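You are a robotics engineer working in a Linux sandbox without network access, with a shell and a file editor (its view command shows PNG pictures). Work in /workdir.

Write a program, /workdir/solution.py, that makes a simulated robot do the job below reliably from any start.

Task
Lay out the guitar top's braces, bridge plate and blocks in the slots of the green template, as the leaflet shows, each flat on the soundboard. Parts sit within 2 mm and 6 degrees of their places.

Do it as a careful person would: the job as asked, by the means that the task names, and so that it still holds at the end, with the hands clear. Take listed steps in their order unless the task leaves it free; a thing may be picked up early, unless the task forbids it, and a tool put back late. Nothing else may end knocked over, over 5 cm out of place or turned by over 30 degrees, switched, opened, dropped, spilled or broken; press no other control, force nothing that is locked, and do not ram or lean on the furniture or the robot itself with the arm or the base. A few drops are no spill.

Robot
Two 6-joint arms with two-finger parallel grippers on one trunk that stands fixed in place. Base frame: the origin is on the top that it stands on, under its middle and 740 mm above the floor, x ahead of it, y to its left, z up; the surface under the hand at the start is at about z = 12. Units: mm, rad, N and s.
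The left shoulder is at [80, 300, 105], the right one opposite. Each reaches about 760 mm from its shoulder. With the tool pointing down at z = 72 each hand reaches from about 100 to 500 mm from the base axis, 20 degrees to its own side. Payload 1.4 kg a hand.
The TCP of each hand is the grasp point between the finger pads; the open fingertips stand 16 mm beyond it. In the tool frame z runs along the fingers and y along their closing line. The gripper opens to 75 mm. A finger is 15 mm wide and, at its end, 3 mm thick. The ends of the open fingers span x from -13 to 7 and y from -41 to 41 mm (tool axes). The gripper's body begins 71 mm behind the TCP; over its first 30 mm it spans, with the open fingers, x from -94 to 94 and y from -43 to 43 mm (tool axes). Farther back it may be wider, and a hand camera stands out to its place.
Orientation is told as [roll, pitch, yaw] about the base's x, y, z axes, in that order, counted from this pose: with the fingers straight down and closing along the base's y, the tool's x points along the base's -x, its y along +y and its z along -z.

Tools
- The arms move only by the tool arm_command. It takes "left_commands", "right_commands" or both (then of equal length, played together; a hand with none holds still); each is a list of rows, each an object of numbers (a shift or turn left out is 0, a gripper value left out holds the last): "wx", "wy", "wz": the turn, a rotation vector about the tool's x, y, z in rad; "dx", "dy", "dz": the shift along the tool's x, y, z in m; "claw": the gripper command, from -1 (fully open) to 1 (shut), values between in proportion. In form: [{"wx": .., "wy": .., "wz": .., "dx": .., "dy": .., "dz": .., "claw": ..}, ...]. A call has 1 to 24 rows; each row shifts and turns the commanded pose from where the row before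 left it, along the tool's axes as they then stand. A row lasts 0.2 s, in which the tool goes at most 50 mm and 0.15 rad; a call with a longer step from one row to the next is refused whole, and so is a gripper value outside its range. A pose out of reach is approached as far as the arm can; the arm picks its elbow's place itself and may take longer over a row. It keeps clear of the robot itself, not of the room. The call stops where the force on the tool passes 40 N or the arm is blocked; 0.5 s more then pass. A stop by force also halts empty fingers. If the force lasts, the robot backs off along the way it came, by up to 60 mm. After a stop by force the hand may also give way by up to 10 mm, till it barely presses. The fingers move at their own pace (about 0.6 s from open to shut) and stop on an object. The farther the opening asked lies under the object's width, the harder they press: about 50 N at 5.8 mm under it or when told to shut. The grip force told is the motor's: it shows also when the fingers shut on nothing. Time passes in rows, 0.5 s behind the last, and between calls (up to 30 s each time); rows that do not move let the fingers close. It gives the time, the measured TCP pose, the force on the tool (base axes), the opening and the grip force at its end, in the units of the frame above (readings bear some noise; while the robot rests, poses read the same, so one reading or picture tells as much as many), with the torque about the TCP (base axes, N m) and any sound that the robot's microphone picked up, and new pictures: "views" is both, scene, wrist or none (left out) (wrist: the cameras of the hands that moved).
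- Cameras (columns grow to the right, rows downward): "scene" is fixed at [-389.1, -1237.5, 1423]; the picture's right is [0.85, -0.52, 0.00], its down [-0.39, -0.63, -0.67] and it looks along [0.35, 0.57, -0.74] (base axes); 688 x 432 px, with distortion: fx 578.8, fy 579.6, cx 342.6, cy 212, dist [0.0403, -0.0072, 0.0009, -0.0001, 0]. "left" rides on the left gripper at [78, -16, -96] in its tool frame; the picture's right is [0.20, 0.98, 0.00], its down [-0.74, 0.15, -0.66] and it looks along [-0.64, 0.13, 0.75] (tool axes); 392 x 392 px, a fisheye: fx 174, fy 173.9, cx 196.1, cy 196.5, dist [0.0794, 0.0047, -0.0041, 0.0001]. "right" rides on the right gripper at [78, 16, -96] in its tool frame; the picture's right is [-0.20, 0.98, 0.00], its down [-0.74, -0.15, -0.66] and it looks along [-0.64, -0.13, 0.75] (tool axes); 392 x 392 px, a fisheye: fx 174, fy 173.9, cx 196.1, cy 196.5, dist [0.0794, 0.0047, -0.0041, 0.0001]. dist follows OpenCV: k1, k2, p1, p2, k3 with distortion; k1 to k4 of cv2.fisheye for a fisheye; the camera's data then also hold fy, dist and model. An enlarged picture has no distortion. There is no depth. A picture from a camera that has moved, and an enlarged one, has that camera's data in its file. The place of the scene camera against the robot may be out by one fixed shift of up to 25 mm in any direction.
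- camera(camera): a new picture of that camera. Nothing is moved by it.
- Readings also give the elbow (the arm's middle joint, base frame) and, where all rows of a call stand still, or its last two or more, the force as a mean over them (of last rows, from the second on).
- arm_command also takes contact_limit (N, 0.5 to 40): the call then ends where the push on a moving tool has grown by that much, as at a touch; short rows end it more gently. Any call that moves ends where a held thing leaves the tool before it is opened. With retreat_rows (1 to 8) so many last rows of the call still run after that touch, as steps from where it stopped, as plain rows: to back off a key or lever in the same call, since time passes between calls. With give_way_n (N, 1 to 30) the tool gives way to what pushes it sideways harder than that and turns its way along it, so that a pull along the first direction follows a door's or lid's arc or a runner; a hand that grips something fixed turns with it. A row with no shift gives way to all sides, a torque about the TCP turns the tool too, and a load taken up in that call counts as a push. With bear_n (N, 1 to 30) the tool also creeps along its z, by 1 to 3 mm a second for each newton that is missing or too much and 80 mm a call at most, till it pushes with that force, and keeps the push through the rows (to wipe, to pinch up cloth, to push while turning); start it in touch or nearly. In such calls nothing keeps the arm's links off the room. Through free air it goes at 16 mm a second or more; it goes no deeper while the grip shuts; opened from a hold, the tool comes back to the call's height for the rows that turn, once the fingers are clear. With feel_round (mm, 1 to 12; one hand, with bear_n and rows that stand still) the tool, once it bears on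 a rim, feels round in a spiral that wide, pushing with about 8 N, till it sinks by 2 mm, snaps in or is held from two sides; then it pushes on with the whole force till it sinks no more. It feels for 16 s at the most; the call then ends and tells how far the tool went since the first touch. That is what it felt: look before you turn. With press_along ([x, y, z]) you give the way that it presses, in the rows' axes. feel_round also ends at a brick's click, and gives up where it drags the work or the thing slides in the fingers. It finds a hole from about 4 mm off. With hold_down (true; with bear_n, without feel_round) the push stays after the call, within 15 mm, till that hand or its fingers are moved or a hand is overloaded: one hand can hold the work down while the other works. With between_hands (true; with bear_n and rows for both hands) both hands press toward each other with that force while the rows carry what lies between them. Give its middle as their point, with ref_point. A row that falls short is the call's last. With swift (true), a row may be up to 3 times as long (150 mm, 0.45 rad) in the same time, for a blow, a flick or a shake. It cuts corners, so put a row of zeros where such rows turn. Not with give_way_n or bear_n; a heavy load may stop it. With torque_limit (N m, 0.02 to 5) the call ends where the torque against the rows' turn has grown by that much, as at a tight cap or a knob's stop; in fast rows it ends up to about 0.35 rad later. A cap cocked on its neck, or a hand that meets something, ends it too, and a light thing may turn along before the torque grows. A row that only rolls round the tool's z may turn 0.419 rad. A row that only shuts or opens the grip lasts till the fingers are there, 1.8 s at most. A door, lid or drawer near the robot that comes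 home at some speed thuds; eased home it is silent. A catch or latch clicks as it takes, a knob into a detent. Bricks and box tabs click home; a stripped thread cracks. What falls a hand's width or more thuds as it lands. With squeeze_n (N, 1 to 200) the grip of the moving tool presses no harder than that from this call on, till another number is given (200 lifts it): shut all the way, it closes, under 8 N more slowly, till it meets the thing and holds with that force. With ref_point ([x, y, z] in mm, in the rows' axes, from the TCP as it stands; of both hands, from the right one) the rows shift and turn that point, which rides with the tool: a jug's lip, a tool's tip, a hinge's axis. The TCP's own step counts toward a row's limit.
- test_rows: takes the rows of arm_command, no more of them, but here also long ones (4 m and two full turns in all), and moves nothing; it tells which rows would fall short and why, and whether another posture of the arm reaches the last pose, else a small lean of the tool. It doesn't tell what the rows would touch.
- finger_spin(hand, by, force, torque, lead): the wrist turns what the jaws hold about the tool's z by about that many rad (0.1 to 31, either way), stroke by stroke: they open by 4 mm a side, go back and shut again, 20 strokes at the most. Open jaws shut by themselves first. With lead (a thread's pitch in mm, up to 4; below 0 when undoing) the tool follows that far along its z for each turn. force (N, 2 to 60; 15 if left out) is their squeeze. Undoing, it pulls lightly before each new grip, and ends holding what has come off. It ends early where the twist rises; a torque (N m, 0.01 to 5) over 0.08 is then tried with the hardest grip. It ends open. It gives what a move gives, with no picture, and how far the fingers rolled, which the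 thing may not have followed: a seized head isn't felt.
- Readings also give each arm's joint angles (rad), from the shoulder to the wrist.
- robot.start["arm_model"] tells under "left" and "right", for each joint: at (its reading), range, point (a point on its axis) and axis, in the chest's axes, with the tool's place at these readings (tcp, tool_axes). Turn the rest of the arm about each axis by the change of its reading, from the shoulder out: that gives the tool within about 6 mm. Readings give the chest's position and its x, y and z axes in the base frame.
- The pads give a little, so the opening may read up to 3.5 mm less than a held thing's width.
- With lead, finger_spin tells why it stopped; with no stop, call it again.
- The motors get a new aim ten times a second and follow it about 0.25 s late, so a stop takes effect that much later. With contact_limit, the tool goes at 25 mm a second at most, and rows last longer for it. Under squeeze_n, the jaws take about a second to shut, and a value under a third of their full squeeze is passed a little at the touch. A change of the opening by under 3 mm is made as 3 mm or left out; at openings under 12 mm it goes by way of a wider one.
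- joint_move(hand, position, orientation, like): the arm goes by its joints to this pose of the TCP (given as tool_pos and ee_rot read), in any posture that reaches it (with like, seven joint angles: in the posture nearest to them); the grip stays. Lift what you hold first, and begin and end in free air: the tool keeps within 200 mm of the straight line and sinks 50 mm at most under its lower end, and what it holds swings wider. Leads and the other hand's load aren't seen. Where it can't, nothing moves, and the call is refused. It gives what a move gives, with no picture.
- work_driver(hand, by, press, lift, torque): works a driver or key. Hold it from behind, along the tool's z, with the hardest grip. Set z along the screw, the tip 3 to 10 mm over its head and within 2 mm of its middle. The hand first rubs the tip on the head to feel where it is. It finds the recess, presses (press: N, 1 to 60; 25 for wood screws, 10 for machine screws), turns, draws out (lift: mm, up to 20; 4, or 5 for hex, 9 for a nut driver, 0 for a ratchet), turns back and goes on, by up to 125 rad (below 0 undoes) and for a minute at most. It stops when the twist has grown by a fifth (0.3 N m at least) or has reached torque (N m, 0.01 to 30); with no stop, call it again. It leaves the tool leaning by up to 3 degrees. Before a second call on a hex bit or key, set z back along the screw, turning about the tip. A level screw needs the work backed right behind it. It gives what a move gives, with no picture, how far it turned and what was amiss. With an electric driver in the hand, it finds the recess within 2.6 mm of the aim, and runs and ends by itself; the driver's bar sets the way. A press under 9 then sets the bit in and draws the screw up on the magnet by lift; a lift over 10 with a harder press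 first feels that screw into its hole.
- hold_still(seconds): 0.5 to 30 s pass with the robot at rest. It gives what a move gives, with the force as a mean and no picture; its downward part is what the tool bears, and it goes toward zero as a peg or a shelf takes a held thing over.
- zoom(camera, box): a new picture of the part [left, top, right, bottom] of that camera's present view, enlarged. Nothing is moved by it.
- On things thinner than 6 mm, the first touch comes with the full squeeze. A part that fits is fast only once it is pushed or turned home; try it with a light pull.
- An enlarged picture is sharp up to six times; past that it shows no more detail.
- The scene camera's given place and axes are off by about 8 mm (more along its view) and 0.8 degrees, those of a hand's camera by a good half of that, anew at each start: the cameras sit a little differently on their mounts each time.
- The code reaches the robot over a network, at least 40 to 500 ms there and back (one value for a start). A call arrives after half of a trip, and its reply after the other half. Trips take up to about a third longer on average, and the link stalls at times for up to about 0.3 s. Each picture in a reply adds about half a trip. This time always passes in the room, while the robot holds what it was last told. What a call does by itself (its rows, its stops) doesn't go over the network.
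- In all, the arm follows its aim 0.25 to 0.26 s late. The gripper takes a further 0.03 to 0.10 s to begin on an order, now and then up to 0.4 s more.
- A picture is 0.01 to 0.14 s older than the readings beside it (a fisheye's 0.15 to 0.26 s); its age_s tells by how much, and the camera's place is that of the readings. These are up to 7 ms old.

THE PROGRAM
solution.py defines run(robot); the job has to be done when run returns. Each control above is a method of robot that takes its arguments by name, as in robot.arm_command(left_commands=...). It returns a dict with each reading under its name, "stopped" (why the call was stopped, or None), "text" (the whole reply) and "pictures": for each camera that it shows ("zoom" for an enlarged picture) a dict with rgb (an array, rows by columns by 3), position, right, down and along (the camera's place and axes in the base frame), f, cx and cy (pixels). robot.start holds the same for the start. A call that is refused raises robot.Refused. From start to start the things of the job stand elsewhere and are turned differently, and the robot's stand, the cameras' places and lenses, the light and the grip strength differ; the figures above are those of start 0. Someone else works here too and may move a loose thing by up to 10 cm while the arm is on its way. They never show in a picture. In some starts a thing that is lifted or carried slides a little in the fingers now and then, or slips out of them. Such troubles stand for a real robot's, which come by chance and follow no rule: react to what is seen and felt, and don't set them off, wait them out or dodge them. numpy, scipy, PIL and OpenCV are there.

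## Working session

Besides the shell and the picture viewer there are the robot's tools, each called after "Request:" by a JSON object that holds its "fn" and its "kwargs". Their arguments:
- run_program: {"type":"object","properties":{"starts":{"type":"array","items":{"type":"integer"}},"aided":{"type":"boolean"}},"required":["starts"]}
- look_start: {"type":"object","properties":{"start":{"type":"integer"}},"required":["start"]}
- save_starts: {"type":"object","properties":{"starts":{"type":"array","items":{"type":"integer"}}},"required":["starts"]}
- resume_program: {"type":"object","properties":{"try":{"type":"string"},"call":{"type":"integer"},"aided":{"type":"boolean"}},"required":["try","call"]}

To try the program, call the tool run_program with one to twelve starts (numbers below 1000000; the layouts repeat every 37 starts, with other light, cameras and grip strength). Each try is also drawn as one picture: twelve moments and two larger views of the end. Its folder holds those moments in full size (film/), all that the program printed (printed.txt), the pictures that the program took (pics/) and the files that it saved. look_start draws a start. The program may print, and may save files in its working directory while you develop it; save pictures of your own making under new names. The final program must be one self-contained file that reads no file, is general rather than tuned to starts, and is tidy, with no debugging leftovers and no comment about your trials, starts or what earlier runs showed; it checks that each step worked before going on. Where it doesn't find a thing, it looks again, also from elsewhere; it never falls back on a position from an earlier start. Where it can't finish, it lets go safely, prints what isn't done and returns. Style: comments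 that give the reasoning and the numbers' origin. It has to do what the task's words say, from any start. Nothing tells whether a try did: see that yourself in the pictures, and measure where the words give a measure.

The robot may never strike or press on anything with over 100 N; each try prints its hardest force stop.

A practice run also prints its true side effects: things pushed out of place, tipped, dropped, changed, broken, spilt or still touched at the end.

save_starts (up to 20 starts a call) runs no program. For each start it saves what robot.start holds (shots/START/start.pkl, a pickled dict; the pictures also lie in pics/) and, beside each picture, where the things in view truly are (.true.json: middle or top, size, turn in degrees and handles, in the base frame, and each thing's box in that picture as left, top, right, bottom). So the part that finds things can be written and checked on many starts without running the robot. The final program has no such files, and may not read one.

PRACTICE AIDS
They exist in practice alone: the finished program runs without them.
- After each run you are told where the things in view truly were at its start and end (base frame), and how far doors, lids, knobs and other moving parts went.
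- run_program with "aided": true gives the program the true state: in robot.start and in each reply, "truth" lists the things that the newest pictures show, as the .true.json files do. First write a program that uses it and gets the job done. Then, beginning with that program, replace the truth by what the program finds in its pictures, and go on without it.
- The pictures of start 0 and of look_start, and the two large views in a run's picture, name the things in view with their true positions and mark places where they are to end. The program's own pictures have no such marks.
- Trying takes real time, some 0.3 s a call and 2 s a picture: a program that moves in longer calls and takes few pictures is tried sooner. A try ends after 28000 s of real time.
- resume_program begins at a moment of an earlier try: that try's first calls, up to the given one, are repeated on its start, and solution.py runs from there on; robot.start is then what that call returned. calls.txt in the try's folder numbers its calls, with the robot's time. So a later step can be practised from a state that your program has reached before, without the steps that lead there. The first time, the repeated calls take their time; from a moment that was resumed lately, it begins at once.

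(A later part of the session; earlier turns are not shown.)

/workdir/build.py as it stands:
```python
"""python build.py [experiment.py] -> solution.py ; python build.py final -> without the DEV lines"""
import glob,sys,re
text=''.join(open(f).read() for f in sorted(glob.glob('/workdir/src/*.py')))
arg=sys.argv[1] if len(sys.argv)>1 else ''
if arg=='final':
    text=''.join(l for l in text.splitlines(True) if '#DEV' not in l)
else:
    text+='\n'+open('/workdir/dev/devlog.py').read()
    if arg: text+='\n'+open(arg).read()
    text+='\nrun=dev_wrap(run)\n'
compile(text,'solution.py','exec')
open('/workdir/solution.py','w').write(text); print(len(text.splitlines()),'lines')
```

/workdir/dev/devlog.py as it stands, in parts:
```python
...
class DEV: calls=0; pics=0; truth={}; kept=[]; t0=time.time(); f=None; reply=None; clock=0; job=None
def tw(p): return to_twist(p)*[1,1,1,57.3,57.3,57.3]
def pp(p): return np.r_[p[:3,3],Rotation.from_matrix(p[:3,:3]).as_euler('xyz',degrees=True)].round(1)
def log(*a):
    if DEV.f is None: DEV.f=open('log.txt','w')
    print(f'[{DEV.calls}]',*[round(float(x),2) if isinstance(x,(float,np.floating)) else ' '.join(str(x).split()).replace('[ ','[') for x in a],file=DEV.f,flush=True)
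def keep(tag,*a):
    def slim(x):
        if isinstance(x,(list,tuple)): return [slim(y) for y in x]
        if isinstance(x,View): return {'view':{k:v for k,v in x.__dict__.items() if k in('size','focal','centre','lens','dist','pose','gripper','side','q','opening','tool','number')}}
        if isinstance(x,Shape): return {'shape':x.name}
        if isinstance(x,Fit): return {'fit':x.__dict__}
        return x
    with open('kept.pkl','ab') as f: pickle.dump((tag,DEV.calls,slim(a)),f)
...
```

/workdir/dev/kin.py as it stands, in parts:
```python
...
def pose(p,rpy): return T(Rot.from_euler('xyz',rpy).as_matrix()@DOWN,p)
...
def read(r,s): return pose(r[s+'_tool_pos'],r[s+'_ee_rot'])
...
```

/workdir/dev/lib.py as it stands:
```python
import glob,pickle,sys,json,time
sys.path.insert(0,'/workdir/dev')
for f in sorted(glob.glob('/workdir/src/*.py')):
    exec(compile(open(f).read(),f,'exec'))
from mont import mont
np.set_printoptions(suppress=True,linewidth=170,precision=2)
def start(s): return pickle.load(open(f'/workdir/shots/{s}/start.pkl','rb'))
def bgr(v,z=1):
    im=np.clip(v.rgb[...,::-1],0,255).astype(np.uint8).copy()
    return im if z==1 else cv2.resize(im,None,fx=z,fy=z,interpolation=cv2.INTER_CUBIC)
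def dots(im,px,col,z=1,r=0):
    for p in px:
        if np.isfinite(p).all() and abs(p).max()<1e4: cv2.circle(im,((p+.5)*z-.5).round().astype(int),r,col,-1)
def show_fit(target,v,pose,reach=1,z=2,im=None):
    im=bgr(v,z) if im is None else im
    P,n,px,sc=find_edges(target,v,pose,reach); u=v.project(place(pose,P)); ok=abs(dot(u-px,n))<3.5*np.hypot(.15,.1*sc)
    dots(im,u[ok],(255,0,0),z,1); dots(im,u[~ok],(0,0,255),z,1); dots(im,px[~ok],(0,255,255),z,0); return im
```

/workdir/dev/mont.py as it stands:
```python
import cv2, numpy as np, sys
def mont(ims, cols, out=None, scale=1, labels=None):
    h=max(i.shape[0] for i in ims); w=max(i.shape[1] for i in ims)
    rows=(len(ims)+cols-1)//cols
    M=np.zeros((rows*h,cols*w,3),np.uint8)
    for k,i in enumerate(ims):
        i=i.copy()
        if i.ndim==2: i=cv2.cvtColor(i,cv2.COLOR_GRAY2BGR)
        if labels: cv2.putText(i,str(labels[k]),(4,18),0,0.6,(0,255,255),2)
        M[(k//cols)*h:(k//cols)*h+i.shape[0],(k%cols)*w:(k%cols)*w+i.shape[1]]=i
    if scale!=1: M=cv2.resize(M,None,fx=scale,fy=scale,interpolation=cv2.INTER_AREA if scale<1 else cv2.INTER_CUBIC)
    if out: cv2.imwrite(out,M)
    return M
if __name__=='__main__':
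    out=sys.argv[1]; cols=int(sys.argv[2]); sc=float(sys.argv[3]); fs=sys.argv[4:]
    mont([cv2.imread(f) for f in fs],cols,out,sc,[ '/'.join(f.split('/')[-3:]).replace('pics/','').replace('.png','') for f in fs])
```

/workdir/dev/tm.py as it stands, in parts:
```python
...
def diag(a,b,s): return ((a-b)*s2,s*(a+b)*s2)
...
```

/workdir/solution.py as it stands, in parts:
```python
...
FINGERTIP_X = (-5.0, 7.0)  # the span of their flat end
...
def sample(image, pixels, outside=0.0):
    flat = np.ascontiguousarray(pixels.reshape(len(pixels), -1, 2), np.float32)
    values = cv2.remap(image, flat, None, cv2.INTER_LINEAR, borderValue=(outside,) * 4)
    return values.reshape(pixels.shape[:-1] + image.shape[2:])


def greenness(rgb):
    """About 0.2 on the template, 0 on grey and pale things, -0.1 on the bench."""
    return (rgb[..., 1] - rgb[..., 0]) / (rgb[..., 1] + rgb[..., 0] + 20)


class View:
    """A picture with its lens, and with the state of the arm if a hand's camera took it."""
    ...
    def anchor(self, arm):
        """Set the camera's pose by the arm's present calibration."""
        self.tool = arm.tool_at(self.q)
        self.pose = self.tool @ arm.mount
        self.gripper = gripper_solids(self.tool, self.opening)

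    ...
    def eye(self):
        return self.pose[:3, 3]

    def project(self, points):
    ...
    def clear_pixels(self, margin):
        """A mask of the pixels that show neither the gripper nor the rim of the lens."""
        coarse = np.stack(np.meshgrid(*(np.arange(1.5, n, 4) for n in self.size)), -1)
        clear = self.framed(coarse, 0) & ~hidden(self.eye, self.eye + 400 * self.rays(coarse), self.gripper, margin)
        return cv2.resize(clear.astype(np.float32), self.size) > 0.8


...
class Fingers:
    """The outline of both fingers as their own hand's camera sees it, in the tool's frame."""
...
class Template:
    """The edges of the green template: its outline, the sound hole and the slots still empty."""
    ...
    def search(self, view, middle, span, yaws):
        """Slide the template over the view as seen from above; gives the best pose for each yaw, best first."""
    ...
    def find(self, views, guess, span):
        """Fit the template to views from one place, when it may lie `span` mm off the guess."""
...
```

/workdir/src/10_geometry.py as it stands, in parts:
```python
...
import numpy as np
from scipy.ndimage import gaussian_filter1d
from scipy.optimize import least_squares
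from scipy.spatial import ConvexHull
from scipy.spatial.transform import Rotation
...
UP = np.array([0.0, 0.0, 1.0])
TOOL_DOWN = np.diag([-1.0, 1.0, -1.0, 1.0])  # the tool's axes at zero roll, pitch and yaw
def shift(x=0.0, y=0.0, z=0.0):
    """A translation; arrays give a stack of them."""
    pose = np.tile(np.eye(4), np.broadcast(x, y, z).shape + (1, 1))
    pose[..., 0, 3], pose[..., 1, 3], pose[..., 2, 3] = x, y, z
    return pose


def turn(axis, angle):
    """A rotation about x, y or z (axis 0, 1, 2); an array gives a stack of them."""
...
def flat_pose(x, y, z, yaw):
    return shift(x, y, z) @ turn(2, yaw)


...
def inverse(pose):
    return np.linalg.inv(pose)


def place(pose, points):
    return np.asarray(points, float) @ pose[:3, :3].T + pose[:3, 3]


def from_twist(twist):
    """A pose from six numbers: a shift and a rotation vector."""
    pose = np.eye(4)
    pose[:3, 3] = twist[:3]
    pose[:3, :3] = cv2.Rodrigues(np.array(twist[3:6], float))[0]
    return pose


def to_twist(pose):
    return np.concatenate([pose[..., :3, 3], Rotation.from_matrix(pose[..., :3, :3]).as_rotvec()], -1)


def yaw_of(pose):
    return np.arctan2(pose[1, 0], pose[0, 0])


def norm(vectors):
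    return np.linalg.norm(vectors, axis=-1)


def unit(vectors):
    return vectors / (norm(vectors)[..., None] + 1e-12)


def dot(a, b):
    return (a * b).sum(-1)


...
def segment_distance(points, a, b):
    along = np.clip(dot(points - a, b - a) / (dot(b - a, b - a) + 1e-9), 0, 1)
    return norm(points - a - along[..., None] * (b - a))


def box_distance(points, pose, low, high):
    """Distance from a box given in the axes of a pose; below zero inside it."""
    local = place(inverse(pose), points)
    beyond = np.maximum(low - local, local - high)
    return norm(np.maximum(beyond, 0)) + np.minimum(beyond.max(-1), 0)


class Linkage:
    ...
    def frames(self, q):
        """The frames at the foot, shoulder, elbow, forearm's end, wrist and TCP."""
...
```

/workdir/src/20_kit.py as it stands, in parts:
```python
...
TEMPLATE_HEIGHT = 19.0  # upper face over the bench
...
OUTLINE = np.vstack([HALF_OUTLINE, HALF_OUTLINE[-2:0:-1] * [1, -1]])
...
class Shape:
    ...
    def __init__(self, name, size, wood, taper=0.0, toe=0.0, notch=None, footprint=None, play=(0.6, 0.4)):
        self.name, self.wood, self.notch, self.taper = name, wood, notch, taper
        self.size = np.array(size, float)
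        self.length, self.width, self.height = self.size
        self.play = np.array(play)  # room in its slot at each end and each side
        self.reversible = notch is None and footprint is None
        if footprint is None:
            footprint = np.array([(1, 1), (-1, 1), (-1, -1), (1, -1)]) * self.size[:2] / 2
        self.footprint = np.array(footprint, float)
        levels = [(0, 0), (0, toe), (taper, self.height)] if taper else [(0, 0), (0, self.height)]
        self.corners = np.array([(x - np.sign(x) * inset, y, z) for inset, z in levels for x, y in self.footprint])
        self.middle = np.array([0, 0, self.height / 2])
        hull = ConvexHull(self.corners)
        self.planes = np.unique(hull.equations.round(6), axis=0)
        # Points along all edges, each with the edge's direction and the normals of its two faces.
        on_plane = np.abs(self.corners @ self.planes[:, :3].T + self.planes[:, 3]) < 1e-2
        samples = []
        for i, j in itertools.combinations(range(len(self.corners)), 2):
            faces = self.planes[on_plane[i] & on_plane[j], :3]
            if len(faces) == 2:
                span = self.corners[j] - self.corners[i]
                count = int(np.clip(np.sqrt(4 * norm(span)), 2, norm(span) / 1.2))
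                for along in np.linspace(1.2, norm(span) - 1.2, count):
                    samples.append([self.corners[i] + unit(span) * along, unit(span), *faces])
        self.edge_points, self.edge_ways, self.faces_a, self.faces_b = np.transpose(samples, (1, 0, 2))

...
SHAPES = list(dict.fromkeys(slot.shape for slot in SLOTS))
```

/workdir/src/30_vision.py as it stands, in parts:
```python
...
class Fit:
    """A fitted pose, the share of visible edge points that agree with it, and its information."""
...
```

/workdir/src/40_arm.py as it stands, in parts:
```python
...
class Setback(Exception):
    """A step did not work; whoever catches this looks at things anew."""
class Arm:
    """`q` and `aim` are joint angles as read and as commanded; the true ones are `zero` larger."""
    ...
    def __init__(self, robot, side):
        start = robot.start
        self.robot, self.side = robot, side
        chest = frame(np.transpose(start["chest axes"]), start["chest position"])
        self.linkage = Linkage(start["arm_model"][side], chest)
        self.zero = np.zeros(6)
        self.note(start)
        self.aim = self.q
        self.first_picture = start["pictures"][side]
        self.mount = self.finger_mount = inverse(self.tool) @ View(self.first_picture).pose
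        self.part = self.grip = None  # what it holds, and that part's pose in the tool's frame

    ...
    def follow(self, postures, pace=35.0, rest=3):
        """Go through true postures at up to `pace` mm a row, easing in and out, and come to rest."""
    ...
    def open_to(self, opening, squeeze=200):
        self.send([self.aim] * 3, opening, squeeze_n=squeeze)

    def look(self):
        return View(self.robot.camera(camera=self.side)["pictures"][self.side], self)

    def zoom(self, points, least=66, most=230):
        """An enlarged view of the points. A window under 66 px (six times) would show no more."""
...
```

```bash
cd /workdir
python - <<'E'
p='/workdir/src/10_geometry.py'; s=open(p).read()
s=s.replace("from scipy.ndimage import gaussian_filter1d","from scipy.ndimage import distance_transform_edt, gaussian_filter1d, map_coordinates")
s=s.replace("from scipy.spatial import ConvexHull","from scipy.sparse.csgraph import dijkstra\nfrom scipy.spatial import ConvexHull")
s=s.replace("""    return np.asarray(points, float) @ pose[:3, :3].T + pose[:3, 3]
""","""    return np.asarray(points, float) @ pose[:3, :3].T + pose[:3, 3]


def place_each(poses, points):
    return points @ np.swapaxes(poses[..., :3, :3], -1, -2) + poses[..., None, :3, 3]
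""")
open(p,'w').write(s)
E
cat >> src/40_arm.py <<'E'

    def find_mount(self):
        """See where the camera truly sits by looking at the fingers at three openings."""
        views = []
        for opening in (self.FULL_OPENING, 40, 10):
            self.open_to(opening)
            views.append(self.zoom(place(self.tool, [(7, y, z) for y in (-42, 42) for z in (20, -10)])))
        fit = Fingers().fit(views)
        log('mount', self.side, fit.share, tw(inverse(views[0].tool) @ fit.pose))  #DEV
        if fit.share > 0.7:
            self.mount = self.finger_mount = inverse(fit.pose) @ views[0].pose
        return fit.share > 0.7


class Calibration:
    """The joints' zero errors, the cameras' mounts and the template's pose, from sightings of it."""

    def __init__(self, arms, template_pose):
        self.arms, self.template_pose = arms, template_pose
        self.sightings = {arm.side: [] for arm in arms}
        self.values = np.r_[template_pose[:3, 3], yaw_of(template_pose), np.zeros(12 * len(arms))]

    def add(self, view, fit):
        camera = inverse(fit.pose) @ view.pose
        # The fit's uncertainty, carried over to the camera, plus the arm's own play (0.5 mm, 3 mrad).
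        back = camera[:3, :3].T
        carry = np.block([[back, back @ np.cross(camera[:3, 3], np.eye(3))], [np.zeros((3, 3)), back]])
        spread = carry @ inverse(fit.information) @ carry.T + np.diag([0.5 ** 2] * 3 + [0.003 ** 2] * 3)
        self.sightings[view.side].append((view.q, camera, inverse(np.linalg.cholesky(spread))))

    def misfit(self, values):
        template = flat_pose(*values[:4])
        errors = [[(values[2] - TEMPLATE_HEIGHT) / 0.3]]
        for arm, own in zip(self.arms, values[4:].reshape(-1, 12)):
            errors.append(own / ([0.03] * 6 + [0.5] * 3 + [0.006] * 3))
            if self.sightings[arm.side]:
                q, cameras, weights = map(np.array, zip(*self.sightings[arm.side]))
                told = arm.linkage.tool(q + own[:6]) @ from_twist(own[6:]) @ arm.finger_mount
                errors.append((weights @ to_twist(inverse(template @ cameras) @ told)[..., None]).ravel())
        return np.concatenate(errors)

    def solve(self):
        self.values = least_squares(self.misfit, self.values, loss="soft_l1", f_scale=2, x_scale="jac", max_nfev=40).x
        self.template_pose = flat_pose(*self.values[:4])
        for arm, own in zip(self.arms, self.values[4:].reshape(-1, 12)):
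            arm.zero, arm.mount = own[:6], from_twist(own[6:]) @ arm.finger_mount
E
cat > src/50_space.py <<'E'


# ----------------------------------------------------------------------------------------------
# Free space, and ways through it
# ----------------------------------------------------------------------------------------------

LOW_THINGS = 32.0  # the height of everything on the bench but the blocks and the leaflets
# Balls (tool x, y, z, radius) that cover the gripper with its camera, and a finger from its pad out.
HAND_BALLS = np.array([(x, y, -72, 20) for x in (-78, -44, -10) for y in (-28, 0, 28)]
                      + [(-44, 0, -110, 45), (-44, 0, -166, 50), (45, 0, -100, 20), (84, 14, -104, 22), (84, -14, -104, 22)])
FINGER_BALLS = np.array([(x, radius, z, radius) for z, back, radius in
                         ((14.4, -3.5, 1.6), (8, -10, 2.2), (0, -18, 3), (-14, -33, 4.2), (-28, -55, 7.5), (-45, -80, 11))
                         for x in np.linspace(back, FINGERTIP_X[1] - radius, 3)])


def hand_balls(opening):
    finger = FINGER_BALLS + [0, opening / 2, 0, 0]
    return np.vstack([HAND_BALLS, finger, finger * [1, -1, 1, 1]])


def ground_mask(view):
    """The pixels that show the bench, the template, or something small with bench all round it."""
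    rgb = cv2.GaussianBlur(view.rgb, (0, 0), 0.8)
    warm = (rgb[..., 0] + 8) / (rgb[..., 2] + 8) > 1.2  # wall, floor and paper stay under 1.1
    mask = ((warm | (greenness(rgb) > 0.08) & (rgb[..., 1] > rgb[..., 2])) & view.clear_pixels(3)).astype(np.uint8)
    outlines = cv2.findContours(cv2.erode(mask, None), cv2.RETR_EXTERNAL, cv2.CHAIN_APPROX_SIMPLE)[0]
    # Drawings on the leaflets have these colours too, but make small patches.
    large = [outline for outline in outlines if cv2.contourArea(outline) > 0.08 * mask.size]
    return cv2.dilate(cv2.drawContours(np.zeros_like(mask), large, -1, 1, cv2.FILLED), None)


class Space:
    """What the arms must keep clear of: the robot, the parts, and all that was not seen to be free.

    A line of sight that ends on the bench runs through free air, and nothing hangs over the bench.
    So each cell of a plan keeps the lowest height at which such a line has crossed it.
    """

    CELL, LAYER = 10.0, 20.0
    CORNER = np.array([-300.0, -1150.0, 0.0])
    FOLD_RADIUS, FOLD_HEIGHT = 265.0, 160.0  # the room round and over its foot that a folded arm takes

    def __init__(self, arms):
        self.arms, self.parts = arms, []
        self.cells = self.CORNER + self.CELL * np.stack([*np.mgrid[:126, :231], np.zeros((126, 231))], -1)
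        self.levels = np.arange(0, 641, self.LAYER)
        self.free_from = np.full(self.cells.shape[:2], np.inf)
        for arm in arms:
            self.free_from[norm(self.cells - arm.linkage.foot) < self.FOLD_RADIUS] = self.FOLD_HEIGHT
        self.free_from[self.cells[..., 0] < 0] = 0  # behind the robot stands only its own mast
        self.distances = None
        self.random = np.random.default_rng(0)

    def carve(self, view):
        mask = ground_mask(view).astype(np.float32)
        for z in self.levels[self.levels < view.eye[2] - 30]:
            points = self.cells + z * UP
            steep = norm(points - view.eye) < 2.6 * (view.eye[2] - z)  # flat lines magnify any error
            self.free_from[(self.free_from > z) & steep & (sample(mask, view.project(points)) > 0.9)] = z
        self.distances = None

    def distance_to_unseen(self, points):
        if self.distances is None:
            free = self.levels >= np.where(self.free_from > 40, self.free_from, 0)[..., None]
            self.distances = distance_transform_edt(free, (self.CELL, self.CELL, self.LAYER)) - self.CELL / 2
        index = (points - self.CORNER) / (self.CELL, self.CELL, self.LAYER)
        return map_coordinates(self.distances, np.moveaxis(index, -1, 0), order=1, mode="nearest")

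    def distance_to_robot(self, points, moving=None):
        """From the mast, the arms' feet and the arms at rest."""
        distance = box_distance(points, np.eye(4), np.array([-300, -45, 0]), np.array([45, 45, 900]))
        for arm in self.arms:
            distance = np.minimum(distance, segment_distance(points, arm.linkage.foot, arm.linkage.foot + 105 * UP) - 55)
            if arm is not moving:
                joints = [pose[:3, 3] for pose in arm.linkage.frames(arm.posture)[1:]] + [(arm.tool @ arm.mount)[:3, 3]]
                for a, b in zip(joints, joints[1:]):
                    distance = np.minimum(distance, segment_distance(points, a, b) - 60)
        return distance

    def distance_to_parts(self, points, but=None):
        distance = np.full(points.shape[:-1], 1e3)
        for part in self.parts:
            if part is not but:
                half = part.shape.size / 2
                distance = np.minimum(distance, box_distance(points, part.pose, half * [-1, -1, 0], half * [1, 1, 2]))
        return distance

    def clearance(self, arm, postures, opening, part=None, grip=None, floor=LOW_THINGS):
        """For each posture, the least gap between the arm, with its load, and anything else."""
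        _, shoulder, elbow, forearm, _, tool = (pose for pose in arm.linkage.frames(postures))
        shoulder, elbow, forearm = (pose[:, None, :3, 3] for pose in (shoulder, elbow, forearm))
        balls = hand_balls(opening)
        points, radii = place_each(tool, balls[:, :3]), balls[:, 3]
        if grip is not None:
            load = place_each(tool @ grip, part.shape.outline)
            points, radii = np.concatenate([points, load], 1), np.r_[radii, np.zeros(load.shape[1])]
        own = (segment_distance(points, shoulder, elbow) - 42 - radii).min(1)
        links = elbow + (forearm - elbow) * np.array([[0.5], [0.75], [1]])
        points, radii = np.concatenate([points, links], 1), np.r_[radii, 45, 45, 50]
        gaps = np.minimum.reduce([self.distance_to_unseen(points), self.distance_to_robot(points, arm),
                                  self.distance_to_parts(points, part), points[..., 2] - floor])
        return np.minimum(own, (gaps - radii).min(1))

    def route(self, arm, goal, floor=LOW_THINGS):
        """Postures that lead to the goal: the shortest free way through a net of random ones."""
        def clearance(postures):
            return self.clearance(arm, postures, arm.opening, arm.part, arm.grip, floor)

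        ends = np.array([arm.posture, goal])
        for count, scatter in ((0, 0), (200, 0.12), (500, 0.3), (1000, 0.6)):
            mixes = self.random.uniform(size=(count, 1)) + self.random.normal(0, scatter, (count, 4))[:, [0, 1, 1, 1, 2, 3]]
            nodes = ends[0] + np.clip(mixes, 0, 1) * (ends[1] - ends[0])
            nodes += self.random.normal(0, scatter, (count, 6)) * [0.3, 1, 1, 0.6, 0.3, 0.6]
            nodes = nodes[((nodes > arm.linkage.low + 0.08) & (nodes < arm.linkage.high - 0.08)).all(1) & (nodes[:, 2] > 0.4)]
            nodes = np.vstack([ends, nodes])
            margins = np.minimum(clearance(nodes) - 1, 12)
            usable = np.r_[0, 1, 2 + np.flatnonzero(margins[2:] == 12)[:70]]
            nodes, margins = nodes[usable], margins[usable]
            swing = norm((nodes[:, None] - nodes) * [450, 450, 350, 260, 200, 160])  # about the way in mm
            height = arm.linkage.tool(nodes)[:, 2, 3]
            cost = (swing + 20) * (1 + (height[:, None] + height) / (200 if arm.part else 2000))
            free = set()
            for _ in range(250):
                previous, way = dijkstra(cost, indices=1, return_predecessors=True)[1], [0]
                if previous[0] < 0:
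                    break
                while way[-1] != 1:
                    a, b = way[-1], previous[way[-1]]
                    steps = int(swing[a, b] / 12) + 2
                    if (a, b) not in free:
                        if (clearance(np.linspace(nodes[a], nodes[b], steps)) < np.linspace(margins[a], margins[b], steps)).any():
                            cost[a, b] = cost[b, a] = np.inf
                            break
                        free.add((a, b))
                    way.append(b)
                else:
                    return nodes[way[1:]]
        raise Setback(f"no free way for the {arm.side} arm")

    def viewpoints(self, arm, target, distance, toward=UP, floor=LOW_THINGS):
        """Postures from which the camera looks at the target from about that way and distance, best first."""
        count = 1500
        ways = unit(toward + self.random.normal(size=(count, 3)) * self.random.uniform(0, 0.6, (count, 1)))
        spans = distance * np.exp(self.random.normal(0, 0.2, count))
        # The middle of the picture's part that the gripper leaves clear is 0.15 rad off the tool's z.
        tools = (shift(*(target + ways * spans[:, None]).T) @ turn(2, np.arctan2(ways[:, 1], ways[:, 0]))
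                 @ turn(1, np.arccos(ways[:, 2])) @ turn(2, self.random.uniform(-np.pi, np.pi, count))
                 @ TOOL_DOWN @ turn(1, 0.15) @ shift(*-arm.mount[:3, 3]))
        postures, room = arm.linkage.solve(tools)
        cost = 3 * norm(ways - toward) + 3 * abs(np.log(spans / distance)) + 0.25 * norm(postures - arm.posture)
        order = [i for i in np.argsort(cost) if room[i] > 0.08]
        return postures[order][self.clearance(arm, postures[order], arm.opening, floor=floor) > 15]
E
python - <<'E'
p='/workdir/src/20_kit.py'; s=open(p).read()
s=s.replace("""        hull = ConvexHull(self.corners)
""","""        spine = np.linspace(-self.length / 2, self.length / 2, int(self.length / 20) + 2)[1:-1]
        self.outline = np.vstack([self.corners, np.outer(spine, (1, 0, 0))])  # for clearance checks
        hull = ConvexHull(self.corners)
""")
open(p,'w').write(s)
E
cat > src/60_survey.py <<'E'


# ----------------------------------------------------------------------------------------------
# Getting to know the bench
# ----------------------------------------------------------------------------------------------

class Part:
    def __init__(self, shape, pose):
        self.shape, self.pose = shape, pose


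class Survey:
    """Moves the arms about, and finds the template and the parts with the hands' cameras."""

    FOLDED = np.array([0, -0.45, 1.6, 1.62, 0, 0])  # the hand 200 mm up and within 250 mm of the foot
    OVER_BLOCKS = 85.0

    def __init__(self, robot):
        self.robot = robot
        self.arms = [Arm(robot, side) for side in ("left", "right")]
        self.space = Space(self.arms)
        self.parts = self.space.parts
        self.template = Template()
        self.calibration = None

    def folded(self, arm, azimuth, spin):
        """A folded posture; both angles count toward the arm's own side."""
        return self.FOLDED + np.sign(arm.linkage.foot[1]) * np.array([azimuth, 0, 0, 0, 0, spin])

    def park(self, arm):
        posture = self.folded(arm, 1.3, 0)
        if norm(arm.posture - posture) > 0.2:
            arm.follow(self.space.route(arm, posture), rest=0)

    def travel(self, arm, posture, floor=LOW_THINGS):
        """Take an arm to a posture by a free way, with the other one folded away."""
        for other in self.arms:
            if other is not arm:
                self.park(other)
        arm.follow(self.space.route(arm, posture, floor), 25 if arm.part else 35)

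    def look_at(self, arm, target, distance, toward=UP):
        for posture in self.space.viewpoints(arm, target, distance, toward, self.OVER_BLOCKS)[:3]:
            try:
                return self.travel(arm, posture, self.OVER_BLOCKS)
            except Setback:
                continue
        raise Setback("no place to look from")

    def begin(self):
        """Fold the arms, look all round, and calibrate on the template."""
        for arm in self.arms:
            mounted = arm.find_mount()
            drawn_in = self.FOLDED + arm.posture * [1, 0, 0, 0, 0, 1]
            arm.follow([arm.linkage.solve(shift(z=30) @ arm.tool)[0], drawn_in, self.folded(arm, 1.3, 0)])
            if not mounted and not arm.find_mount():
                raise Setback(f"the {arm.side} camera does not show its fingers")
        views = []
        for arm in self.arms:
            for azimuth in np.linspace(1.5, -0.7, 5):
                arm.follow([self.folded(arm, azimuth, 1.5)])
                views.append((arm, arm.look()))
            self.first_sightings(arm, [view for _, view in views])
            arm.follow([self.folded(arm, 1.3, 0)], rest=0)
        for arm, view in views:
            view.anchor(arm)
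            self.space.carve(view)
            keep('sweep', view)  #DEV

    def first_sightings(self, arm, views):
        """Sight the template from several folded postures, as nothing else is known to be free yet."""
        def guesses():
            if self.calibration:
                yield self.calibration.template_pose
            for view in [View(self.robot.camera(camera="scene")["pictures"]["scene"]), *views[::-1]]:
                yield self.template.search(view, (300, 0), 600, np.radians(np.arange(0, 360, 4)))[0]

        for guess in guesses():
            sighted = 0
            for spin, lean in ((1.5, 0), (0.5, 0.3), (-0.6, -0.3), (-1.6, 0)):
                way = place(guess, (20, 0, 0)) - arm.linkage.foot
                azimuth = np.arctan2(way[1], way[0])
                # The camera stands out to the side as the hand spins; turn so that it faces the template.
                posture = self.FOLDED + [azimuth + 0.25 * np.sin(spin), 0, 0, -0.1, lean, spin]
                if self.space.distance_to_robot(place(arm.linkage.tool(posture), HAND_BALLS[:, :3]), arm).min() < 50:
                    continue
                arm.follow([posture])
                view = arm.zoom(place(guess, np.c_[OUTLINE, 0 * OUTLINE[:, 0]]) , 130)
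                fit = self.template.find([view], guess, 150)
                log('first', arm.side, fit.share, fit.count, pp(fit.pose))  #DEV
                if fit.share > 0.6 and fit.count > 150:
                    self.calibration = self.calibration or Calibration(self.arms, fit.pose)
                    self.calibration.add(view, fit)
                    self.calibration.solve()
                    guess, sighted = self.calibration.template_pose, sighted + 1
            if sighted:
                return
        raise Setback("the template was not found")

    def sight_template(self, arm, views):
        fit = self.template.find(views, self.calibration.template_pose, 40)
        log('sight', arm.side, fit.share, fit.count, tw(inverse(self.calibration.template_pose) @ fit.pose))  #DEV
        if fit.share < 0.6 or fit.count < 100:
            raise Setback("the template does not show")
        self.calibration.add(views[0], fit)
        return fit.pose
E
cat > dev/e6.py <<'E'
def true_parts(truth):
    out=[]
    for t in truth:
        sh=[s for s in SHAPES if s.name==t['name']]
        if sh:
            s=sh[0]; yaw=np.radians(t['yaw'])+(np.pi/2 if s.wood=='red' else 0)
            out.append(Part(s,flat_pose(*t['centre'][:2],max(0,t['centre'][2]-s.height/2),yaw)))
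    return out
def run(robot):
    S=Survey(robot); S.begin(); sp=S.space
    log('cal',S.calibration.values[:4],S.calibration.values[4:].reshape(2,12)*([1000]*6+[1]*3+[1000]*3))
    keep('map',sp.free_from.copy())
    robot.camera(camera='scene'); parts=true_parts(DEV.last_truth); log(len(parts))
    T=S.calibration.template_pose
    for arm in S.arms:
        for tgt,d in(((0,0,0),300),((-100,0,0),200),((100,40,0),200)):
            try:
                S.look_at(arm,place(T,tgt),d); v=arm.look(); S.sight_template(arm,[v]); S.calibration.solve(); v.anchor(arm); sp.carve(v); keep('tview',v)
            except Setback as e: log(e)
        mine=[p for p in parts if min(S.arms,key=lambda a:norm(a.linkage.foot-p.pose[:3,3])) is arm]
        while mine:
            p=min(mine,key=lambda p:norm(p.pose[:3,3]-arm.tool[:3,3])); mine.remove(p)
            try:
                t=time.time(); S.look_at(arm,p.pose[:3,3],260,unit(UP+.5*p.pose[:3,1]*np.sign(dot(p.pose[:3,1],arm.linkage.foot-p.pose[:3,3]))))
                v=arm.look(); sp.carve(v); z=arm.zoom(place(p.pose,p.shape.corners*1.1)); keep('part',v,z,p.shape,p.pose); log(p.shape.name,v.eye-p.pose[:3,3],time.time()-t)
            except Setback as e: log(p.shape.name,e)
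    log('cal',S.calibration.values[:4],S.calibration.values[4:].reshape(2,12)*([1000]*6+[1]*3+[1000]*3))
    keep('map',sp.free_from.copy()); keep('sightings',S.calibration.sightings,[a.finger_mount for a in S.arms],S.calibration.values)
E
python build.py dev/e6.py
```

```text
1059 lines
```

Request:
{"fn": "run_program", "kwargs": {"starts": [4,1], "aided": true}}

```text
start 4: the program ran to its end; ended at 163 s after 73 calls; force stops 0; side effects: none; picture: runs/011_start4/film.png
truly, at the start (base frame, mm): lower cross brace middle [260.0, 55.0, 8.0], turned -13.0 degrees; upper cross brace middle [40.0, -531.0, 8.0], turned 102.0 degrees; transverse bar middle [475.0, 121.0, 8.0], turned 3.0 degrees; flat brace middle [160.0, 154.0, 7.0], turned 12.0 degrees; long tone bar middle [430.0, -649.0, 7.0], turned -99.0 degrees; short tone bar middle [163.0, -464.0, 7.0], turned 115.0 degrees; long finger brace middle [507.0, 254.0, 6.0], turned 115.0 degrees; short finger brace middle [174.0, 207.0, 6.0], turned -130.0 degrees; long finger brace middle [265.0, -690.0, 6.0], turned -145.0 degrees; short finger brace middle [385.0, -453.0, 6.0], turned 51.0 degrees; bridge plate middle [369.0, -547.0, 10.0], turned 0.0 degrees; neck block middle [60.0, 84.0, 29.0], turned 0.0 degrees; end block middle [347.0, 237.0, 33.0], turned -17.0 degrees; pickup cover middle [379.0, 390.0, 12.0], turned -95.0 degrees; maple spacer middle [309.0, 335.0, 5.0], turned -87.0 degrees; pole piece middle [249.0, 325.0, 19.0], turned -90.0 degrees
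truly, at the end (base frame, mm): lower cross brace middle [260.0, 55.0, 8.0], turned -13.0 degrees; upper cross brace middle [40.0, -531.0, 8.0], turned 102.0 degrees; transverse bar middle [475.0, 121.0, 8.0], turned 3.0 degrees; flat brace middle [160.0, 154.0, 7.0], turned 12.0 degrees; long tone bar middle [430.0, -649.0, 7.0], turned -99.0 degrees; short tone bar middle [163.0, -464.0, 7.0], turned 115.0 degrees; long finger brace middle [507.0, 254.0, 6.0], turned 115.0 degrees; short finger brace middle [174.0, 207.0, 6.0], turned -130.0 degrees; long finger brace middle [265.0, -690.0, 6.0], turned -145.0 degrees; short finger brace middle [385.0, -453.0, 6.0], turned 51.0 degrees; bridge plate middle [369.0, -547.0, 10.0], turned 0.0 degrees; neck block middle [60.0, 84.0, 29.0], turned 0.0 degrees; end block middle [347.0, 237.0, 33.0], turned -17.0 degrees; pole piece middle [204.0, 445.0, 19.0], turned -90.0 degrees; bar magnet middle [197.0, 580.0, 5.0], turned -86.0 degrees; pole piece middle [204.0, 405.0, 19.0], turned -90.0 degrees
Traceback (most recent call last):
  File "solution.py", line 1025, in wrapped
    try: fn(Spy(robot))
         ~~^^^^^^^^^^^^
  File "solution.py", line 1039, in run
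    S=Survey(robot); S.begin(); sp=S.space
                     ~~~~~~~^^
  File "solution.py", line 943, in begin
    self.first_sightings(arm, [view for _, view in views])
    ~~~~~~~~~~~~~~~~~~~~^^^^^^^^^^^^^^^^^^^^^^^^^^^^^^^^^^
  File "solution.py", line 978, in first_sightings
    raise Setback("the template was not found")
<run_path>.Setback: the template was not found

start 1: the program ran to its end; ended at 177 s after 109 calls; force stops 0; side effects: none; picture: runs/011_start1/film.png
truly, at the start (base frame, mm): lower cross brace middle [538.0, 294.0, 8.0], turned -48.0 degrees; upper cross brace middle [162.0, -18.0, 8.0], turned -45.0 degrees; transverse bar middle [712.0, 381.0, 8.0], turned 140.0 degrees; flat brace middle [526.0, 373.0, 3.0], turned -49.0 degrees; long tone bar middle [246.0, 316.0, 7.0], turned -123.0 degrees; short tone bar middle [210.0, -239.0, 7.0], turned -121.0 degrees; long finger brace middle [651.0, 332.0, 6.0], turned -120.0 degrees; short finger brace middle [422.0, 593.0, 6.0], turned -108.0 degrees; long finger brace middle [54.0, -107.0, 6.0], turned 84.0 degrees; short finger brace middle [337.0, -205.0, 6.0], turned -65.0 degrees; bridge plate middle [160.0, -155.0, 10.0], turned -39.0 degrees; neck block middle [310.0, 539.0, 29.0], turned 148.0 degrees; end block middle [714.0, 284.0, 33.0], turned -31.0 degrees; leaflet middle [538.0, -52.0, 133.0], turned -133.0 degrees; pole piece middle [657.0, 581.0, 19.0], turned -135.0 degrees; pole piece middle [689.0, 549.0, 19.0], turned -135.0 degrees
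truly, at the end (base frame, mm): lower cross brace middle [538.0, 294.0, 8.0], turned -48.0 degrees; upper cross brace middle [162.0, -18.0, 8.0], turned -45.0 degrees; transverse bar middle [712.0, 381.0, 8.0], turned 140.0 degrees; flat brace middle [526.0, 373.0, 3.0], turned -49.0 degrees; long tone bar middle [246.0, 316.0, 7.0], turned -123.0 degrees; short tone bar middle [210.0, -239.0, 7.0], turned -121.0 degrees; long finger brace middle [651.0, 332.0, 6.0], turned -120.0 degrees; long finger brace middle [54.0, -107.0, 6.0], turned 84.0 degrees; short finger brace middle [337.0, -205.0, 6.0], turned -65.0 degrees; bridge plate middle [160.0, -155.0, 10.0], turned -39.0 degrees; neck block middle [310.0, 539.0, 29.0], turned 148.0 degrees; end block middle [714.0, 284.0, 33.0], turned -31.0 degrees
```

```bash
cd /workdir/runs; cat 011_start4/log.txt 011_start1/log.txt
```

```text
[6] mount left 0.99 [0.72 -3.43 -1.12 -0.37 -0.29 -0.68]
[13] mount right 0.98 [-2.42 -3.12 1.68 0.69 -0.31 0.17]
[27] first left 0.28 170 [300.9 -212. 53.3 -2.2 2.8 -92.9]
[29] first left 0.11 37 [308.5 -148.2 23.2 -7.8 3.1 -82.4]
[31] first left 0.06 35 [316. -133.5 32.5 -7. 1.5 -82.4]
[33] first left 0.07 35 [320.9 -157.7 16.2 -0.6 1.6 -84.3]
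[35] first left 0.17 43 [298.7 -140.7 23.6 -5. 9.1 -81.2]
[37] first left 0.13 35 [290.7 -173.3 -22.3 7.9 5.5 -94.7]
[40] first left 0.0 2 [300.5 413.8 19.7 0.4 0.2 91.5]
[42] first left 0.0 2 [311.7 338.8 18.6 0.5 -0.3 82.6]
[44] first left 0.0 2 [309.1 336.6 17.2 -0.1 0.2 84.4]
[46] first left 0.0 2 [331.3 478.7 17.3 -0.4 -1.2 80.1]
[49] first left 0.0 1 [153. 474. 19. 0. -0. 106.]
[51] first left 0.0 1 [252.5 624.1 19.2 0. 0.2 104.4]
[53] first left 0.0 0 [276. 474. 19. 0. 0. 112.]
[55] first left 0.01 5 [226. 567.8 22.4 1. 9.3 114.3]
[58] first left 0.0 2 [137.1 520.8 18.4 -1.6 -0.6 92.6]
[60] first left 0.0 0 [150. 435. 19. 0. 0. 100.]
[62] first left 0.0 1 [279.2 507. 19.1 0. 0. 104.1]
[64] first left 0.0 1 [296.3 353. 19.1 0. -0.1 95.3]
[67] first left 0.0 0 [-54. 600. 19. 0. 0. -172.]
[69] first left 0.0 0 [-54. 600. 19. 0. 0. -172.]
[71] first left 0.0 0 [-54. 600. 19. 0. 0. -172.]
[73] first left 0.05 20 [-160.2 658.1 17. 27.6 13.7 -152. ]
[73] Traceback (most recent call last): File "solution.py", line 1025, in wrapped try: fn(Spy(robot)) ~~^^^^^^^^^^^^ File "solution.py", line 1039, in run S=Survey(robot); S.begin(); sp=S.space ~~~~~~~^^ File "solution.py", line 943, in begin self.first_sightings(arm, [view for _, view in views]) ~~~~~~~~~~~~~~~~~~~~^^^^^^^^^^^^^^^^^^^^^^^^^^^^^^^^^^ File "solution.py", line 978, in first_sightings raise Setback("the template was not found") <run_path>.Setback: the template was not found
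[73] end: pics 37 clock 162.5 real 94.72 cpu 6.71
[6] mount left 0.99 [9.43 -1.95 -6.94 -0.5 0.04 -0.28]
[13] mount right 0.98 [-0.77 -2.53 0.6 0.6 0.14 0.61]
[27] first left 0.94 727 [383.2 147.4 30.4 3. -0.5 -132.8]
[29] first left 0.91 636 [373.1 158.6 20.6 0.5 0. -133.2]
[31] first left 0.96 764 [365.4 156.6 19. -0.4 -0.1 -134.5]
[33] first left 0.93 680 [365.7 158.7 20.9 0.9 0.3 -134.5]
[48] first right 0.79 474 [388. 158.2 42.3 -0.7 2.6 -137.3]
[50] first right 0.73 347 [361.1 154.7 14.3 -0.3 -0.8 -135. ]
[52] first right 0.77 298 [366.5 154.1 14.8 0.1 -0.6 -134.8]
[54] first right 0.87 619 [366.1 158. 17.2 0. 0.3 -134.9]
[55] cal [364.76 158.22 18.99 -2.35] [[2.73 -6.14 9. 33.01 17.34 -42.8 0.2 0.02 -0.17 -4.54 0.06 1.27] [16.22 6.84 13.44 19.09 18.05 25.58 0.17 0.33 -0.23 -0.76 -2.51 -3.03]]
[56] 12
[58] sight left 0.95 694 [3.31 -0.7 -2.89 -0.76 0.18 -0.42]
[60] sight left 0.93 620 [0.03 -0.99 -3.82 -0.14 0.06 -0.14]
[62] sight left 0.97 745 [3.35 1.33 0.17 0.55 -0.69 -0.13]
[65] long tone bar [-96.11 60.72 227.7 ] 2.6
[68] neck block [-73.09 -14.59 244.39] 2.47
[71] flat brace [-88.72 -77.89 232.03] 3.1
[74] lower cross brace [-90.34 -62.6 234.84] 2.1
[77] long finger brace [-103.73 61.6 229.43] 2.55
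[80] end block [-96.04 58.84 205.53] 2.19
[83] transverse bar [-156.97 -57.72 230.26] 2.1
[88] sight right 0.89 814 [-0.3 -8.64 -0.43 -0.16 0.72 0.43]
[91] sight right 0.84 367 [0.79 -3.06 0.84 -0.02 0.54 0.11]
[93] sight right 0.96 727 [0.16 -2.3 2.78 -0.11 0.28 0.61]
[97] upper cross brace [-76.87 -76.66 226.37] 4.17
[100] bridge plate [66.2 -91.15 214.15] 2.95
[103] short tone bar [-91.94 55.76 228.27] 3.12
[106] short finger brace [-105.52 -46.21 235.28] 2.79
[109] long finger brace [99.1 -6.04 212.56] 2.66
[109] cal [366.79 157.99 19.06 -2.35] [[11.87 1.58 4.64 29.31 12.58 -43.11 0.31 -0.37 -0.41 -4.31 0.61 3.79] [-8.11 13.92 5.69 23.37 31.01 41.13 0.29 0.96 0.13 -1.81 -3.48 -6.54]]
[109] end: pics 59 clock 177.1 real 113.88 cpu 7.63
```

```bash
cd /workdir/dev; cat >> lib.py <<'E'
exec(open('/workdir/dev/devlog.py').read())
def log(*a): print(*[round(float(x),2) if isinstance(x,(float,np.floating)) else x for x in a])
def keep(*a): pass
def kept(run,tags=None):
    d=glob.glob(f'/workdir/runs/{run}')[0]; out=[]
    def fat(x):
        if isinstance(x,list): return [fat(y) for y in x]
        if isinstance(x,dict) and 'view' in x:
            v=View.__new__(View); v.__dict__.update(x['view']); v.rgb=cv2.imread(f"{d}/pics/{v.number}.png")[...,::-1].astype(np.float32); return v
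        if isinstance(x,dict) and 'shape' in x: return [s for s in SHAPES if s.name==x['shape']][0]
        if isinstance(x,dict) and 'fit' in x: f=Fit(None); f.__dict__.update(x['fit']); return f
        return x
    with open(d+'/kept.pkl','rb') as f:
        while True:
            try: tag,n,a=pickle.load(f)
            except EOFError: break
            if tags is None or (tags(tag,n) if callable(tags) else tag in tags): out.append((tag,n,*fat(a)))
    return out
def show_map(m):
    im=cv2.applyColorMap(np.clip(np.nan_to_num(m,posinf=400)/400*255,0,255).astype(np.uint8),cv2.COLORMAP_JET)[::-1,::-1]
    return cv2.resize(im,None,fx=3.39,fy=3.11,interpolation=cv2.INTER_NEAREST)
E
python - <<'E'
from lib import *
a=mont([cv2.imread(f'../runs/011_start4/pics/{n:03d}_zoom.png') for n in(27,29,31,33)],4)
K=kept('011_start1')
b=np.hstack([cv2.resize(show_map(k[2]),(784,392)) for k in K if k[0]=='map'])
ims=[]
for k in [k for k in K if k[0]=='sweep'][1:9]:
    im=bgr(k[2]); cv2.drawContours(im,cv2.findContours(ground_mask(k[2]),0,1)[0],-1,(0,0,255),1); ims.append(im)
cv2.imwrite('../view/a.png',np.vstack([a,b,mont(ims,4)]))
E
```

```text
[ WARN:0@0.384] global loadsave.cpp:275 findDecoder imread_('../runs/011_start4/pics/027_zoom.png'): can't open/read file: check file path/integrity
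[ WARN:0@0.384] global loadsave.cpp:275 findDecoder imread_('../runs/011_start4/pics/029_zoom.png'): can't open/read file: check file path/integrity
[ WARN:0@0.384] global loadsave.cpp:275 findDecoder imread_('../runs/011_start4/pics/031_zoom.png'): can't open/read file: check file path/integrity
Traceback (most recent call last):
  File "<stdin>", line 2, in <module>
  File "/workdir/dev/mont.py", line 3, in mont
    h=max(i.shape[0] for i in ims); w=max(i.shape[1] for i in ims)
  File "/workdir/dev/mont.py", line 3, in <genexpr>
    h=max(i.shape[0] for i in ims); w=max(i.shape[1] for i in ims)
          ^^^^^^^
AttributeError: 'NoneType' object has no attribute 'shape'
```

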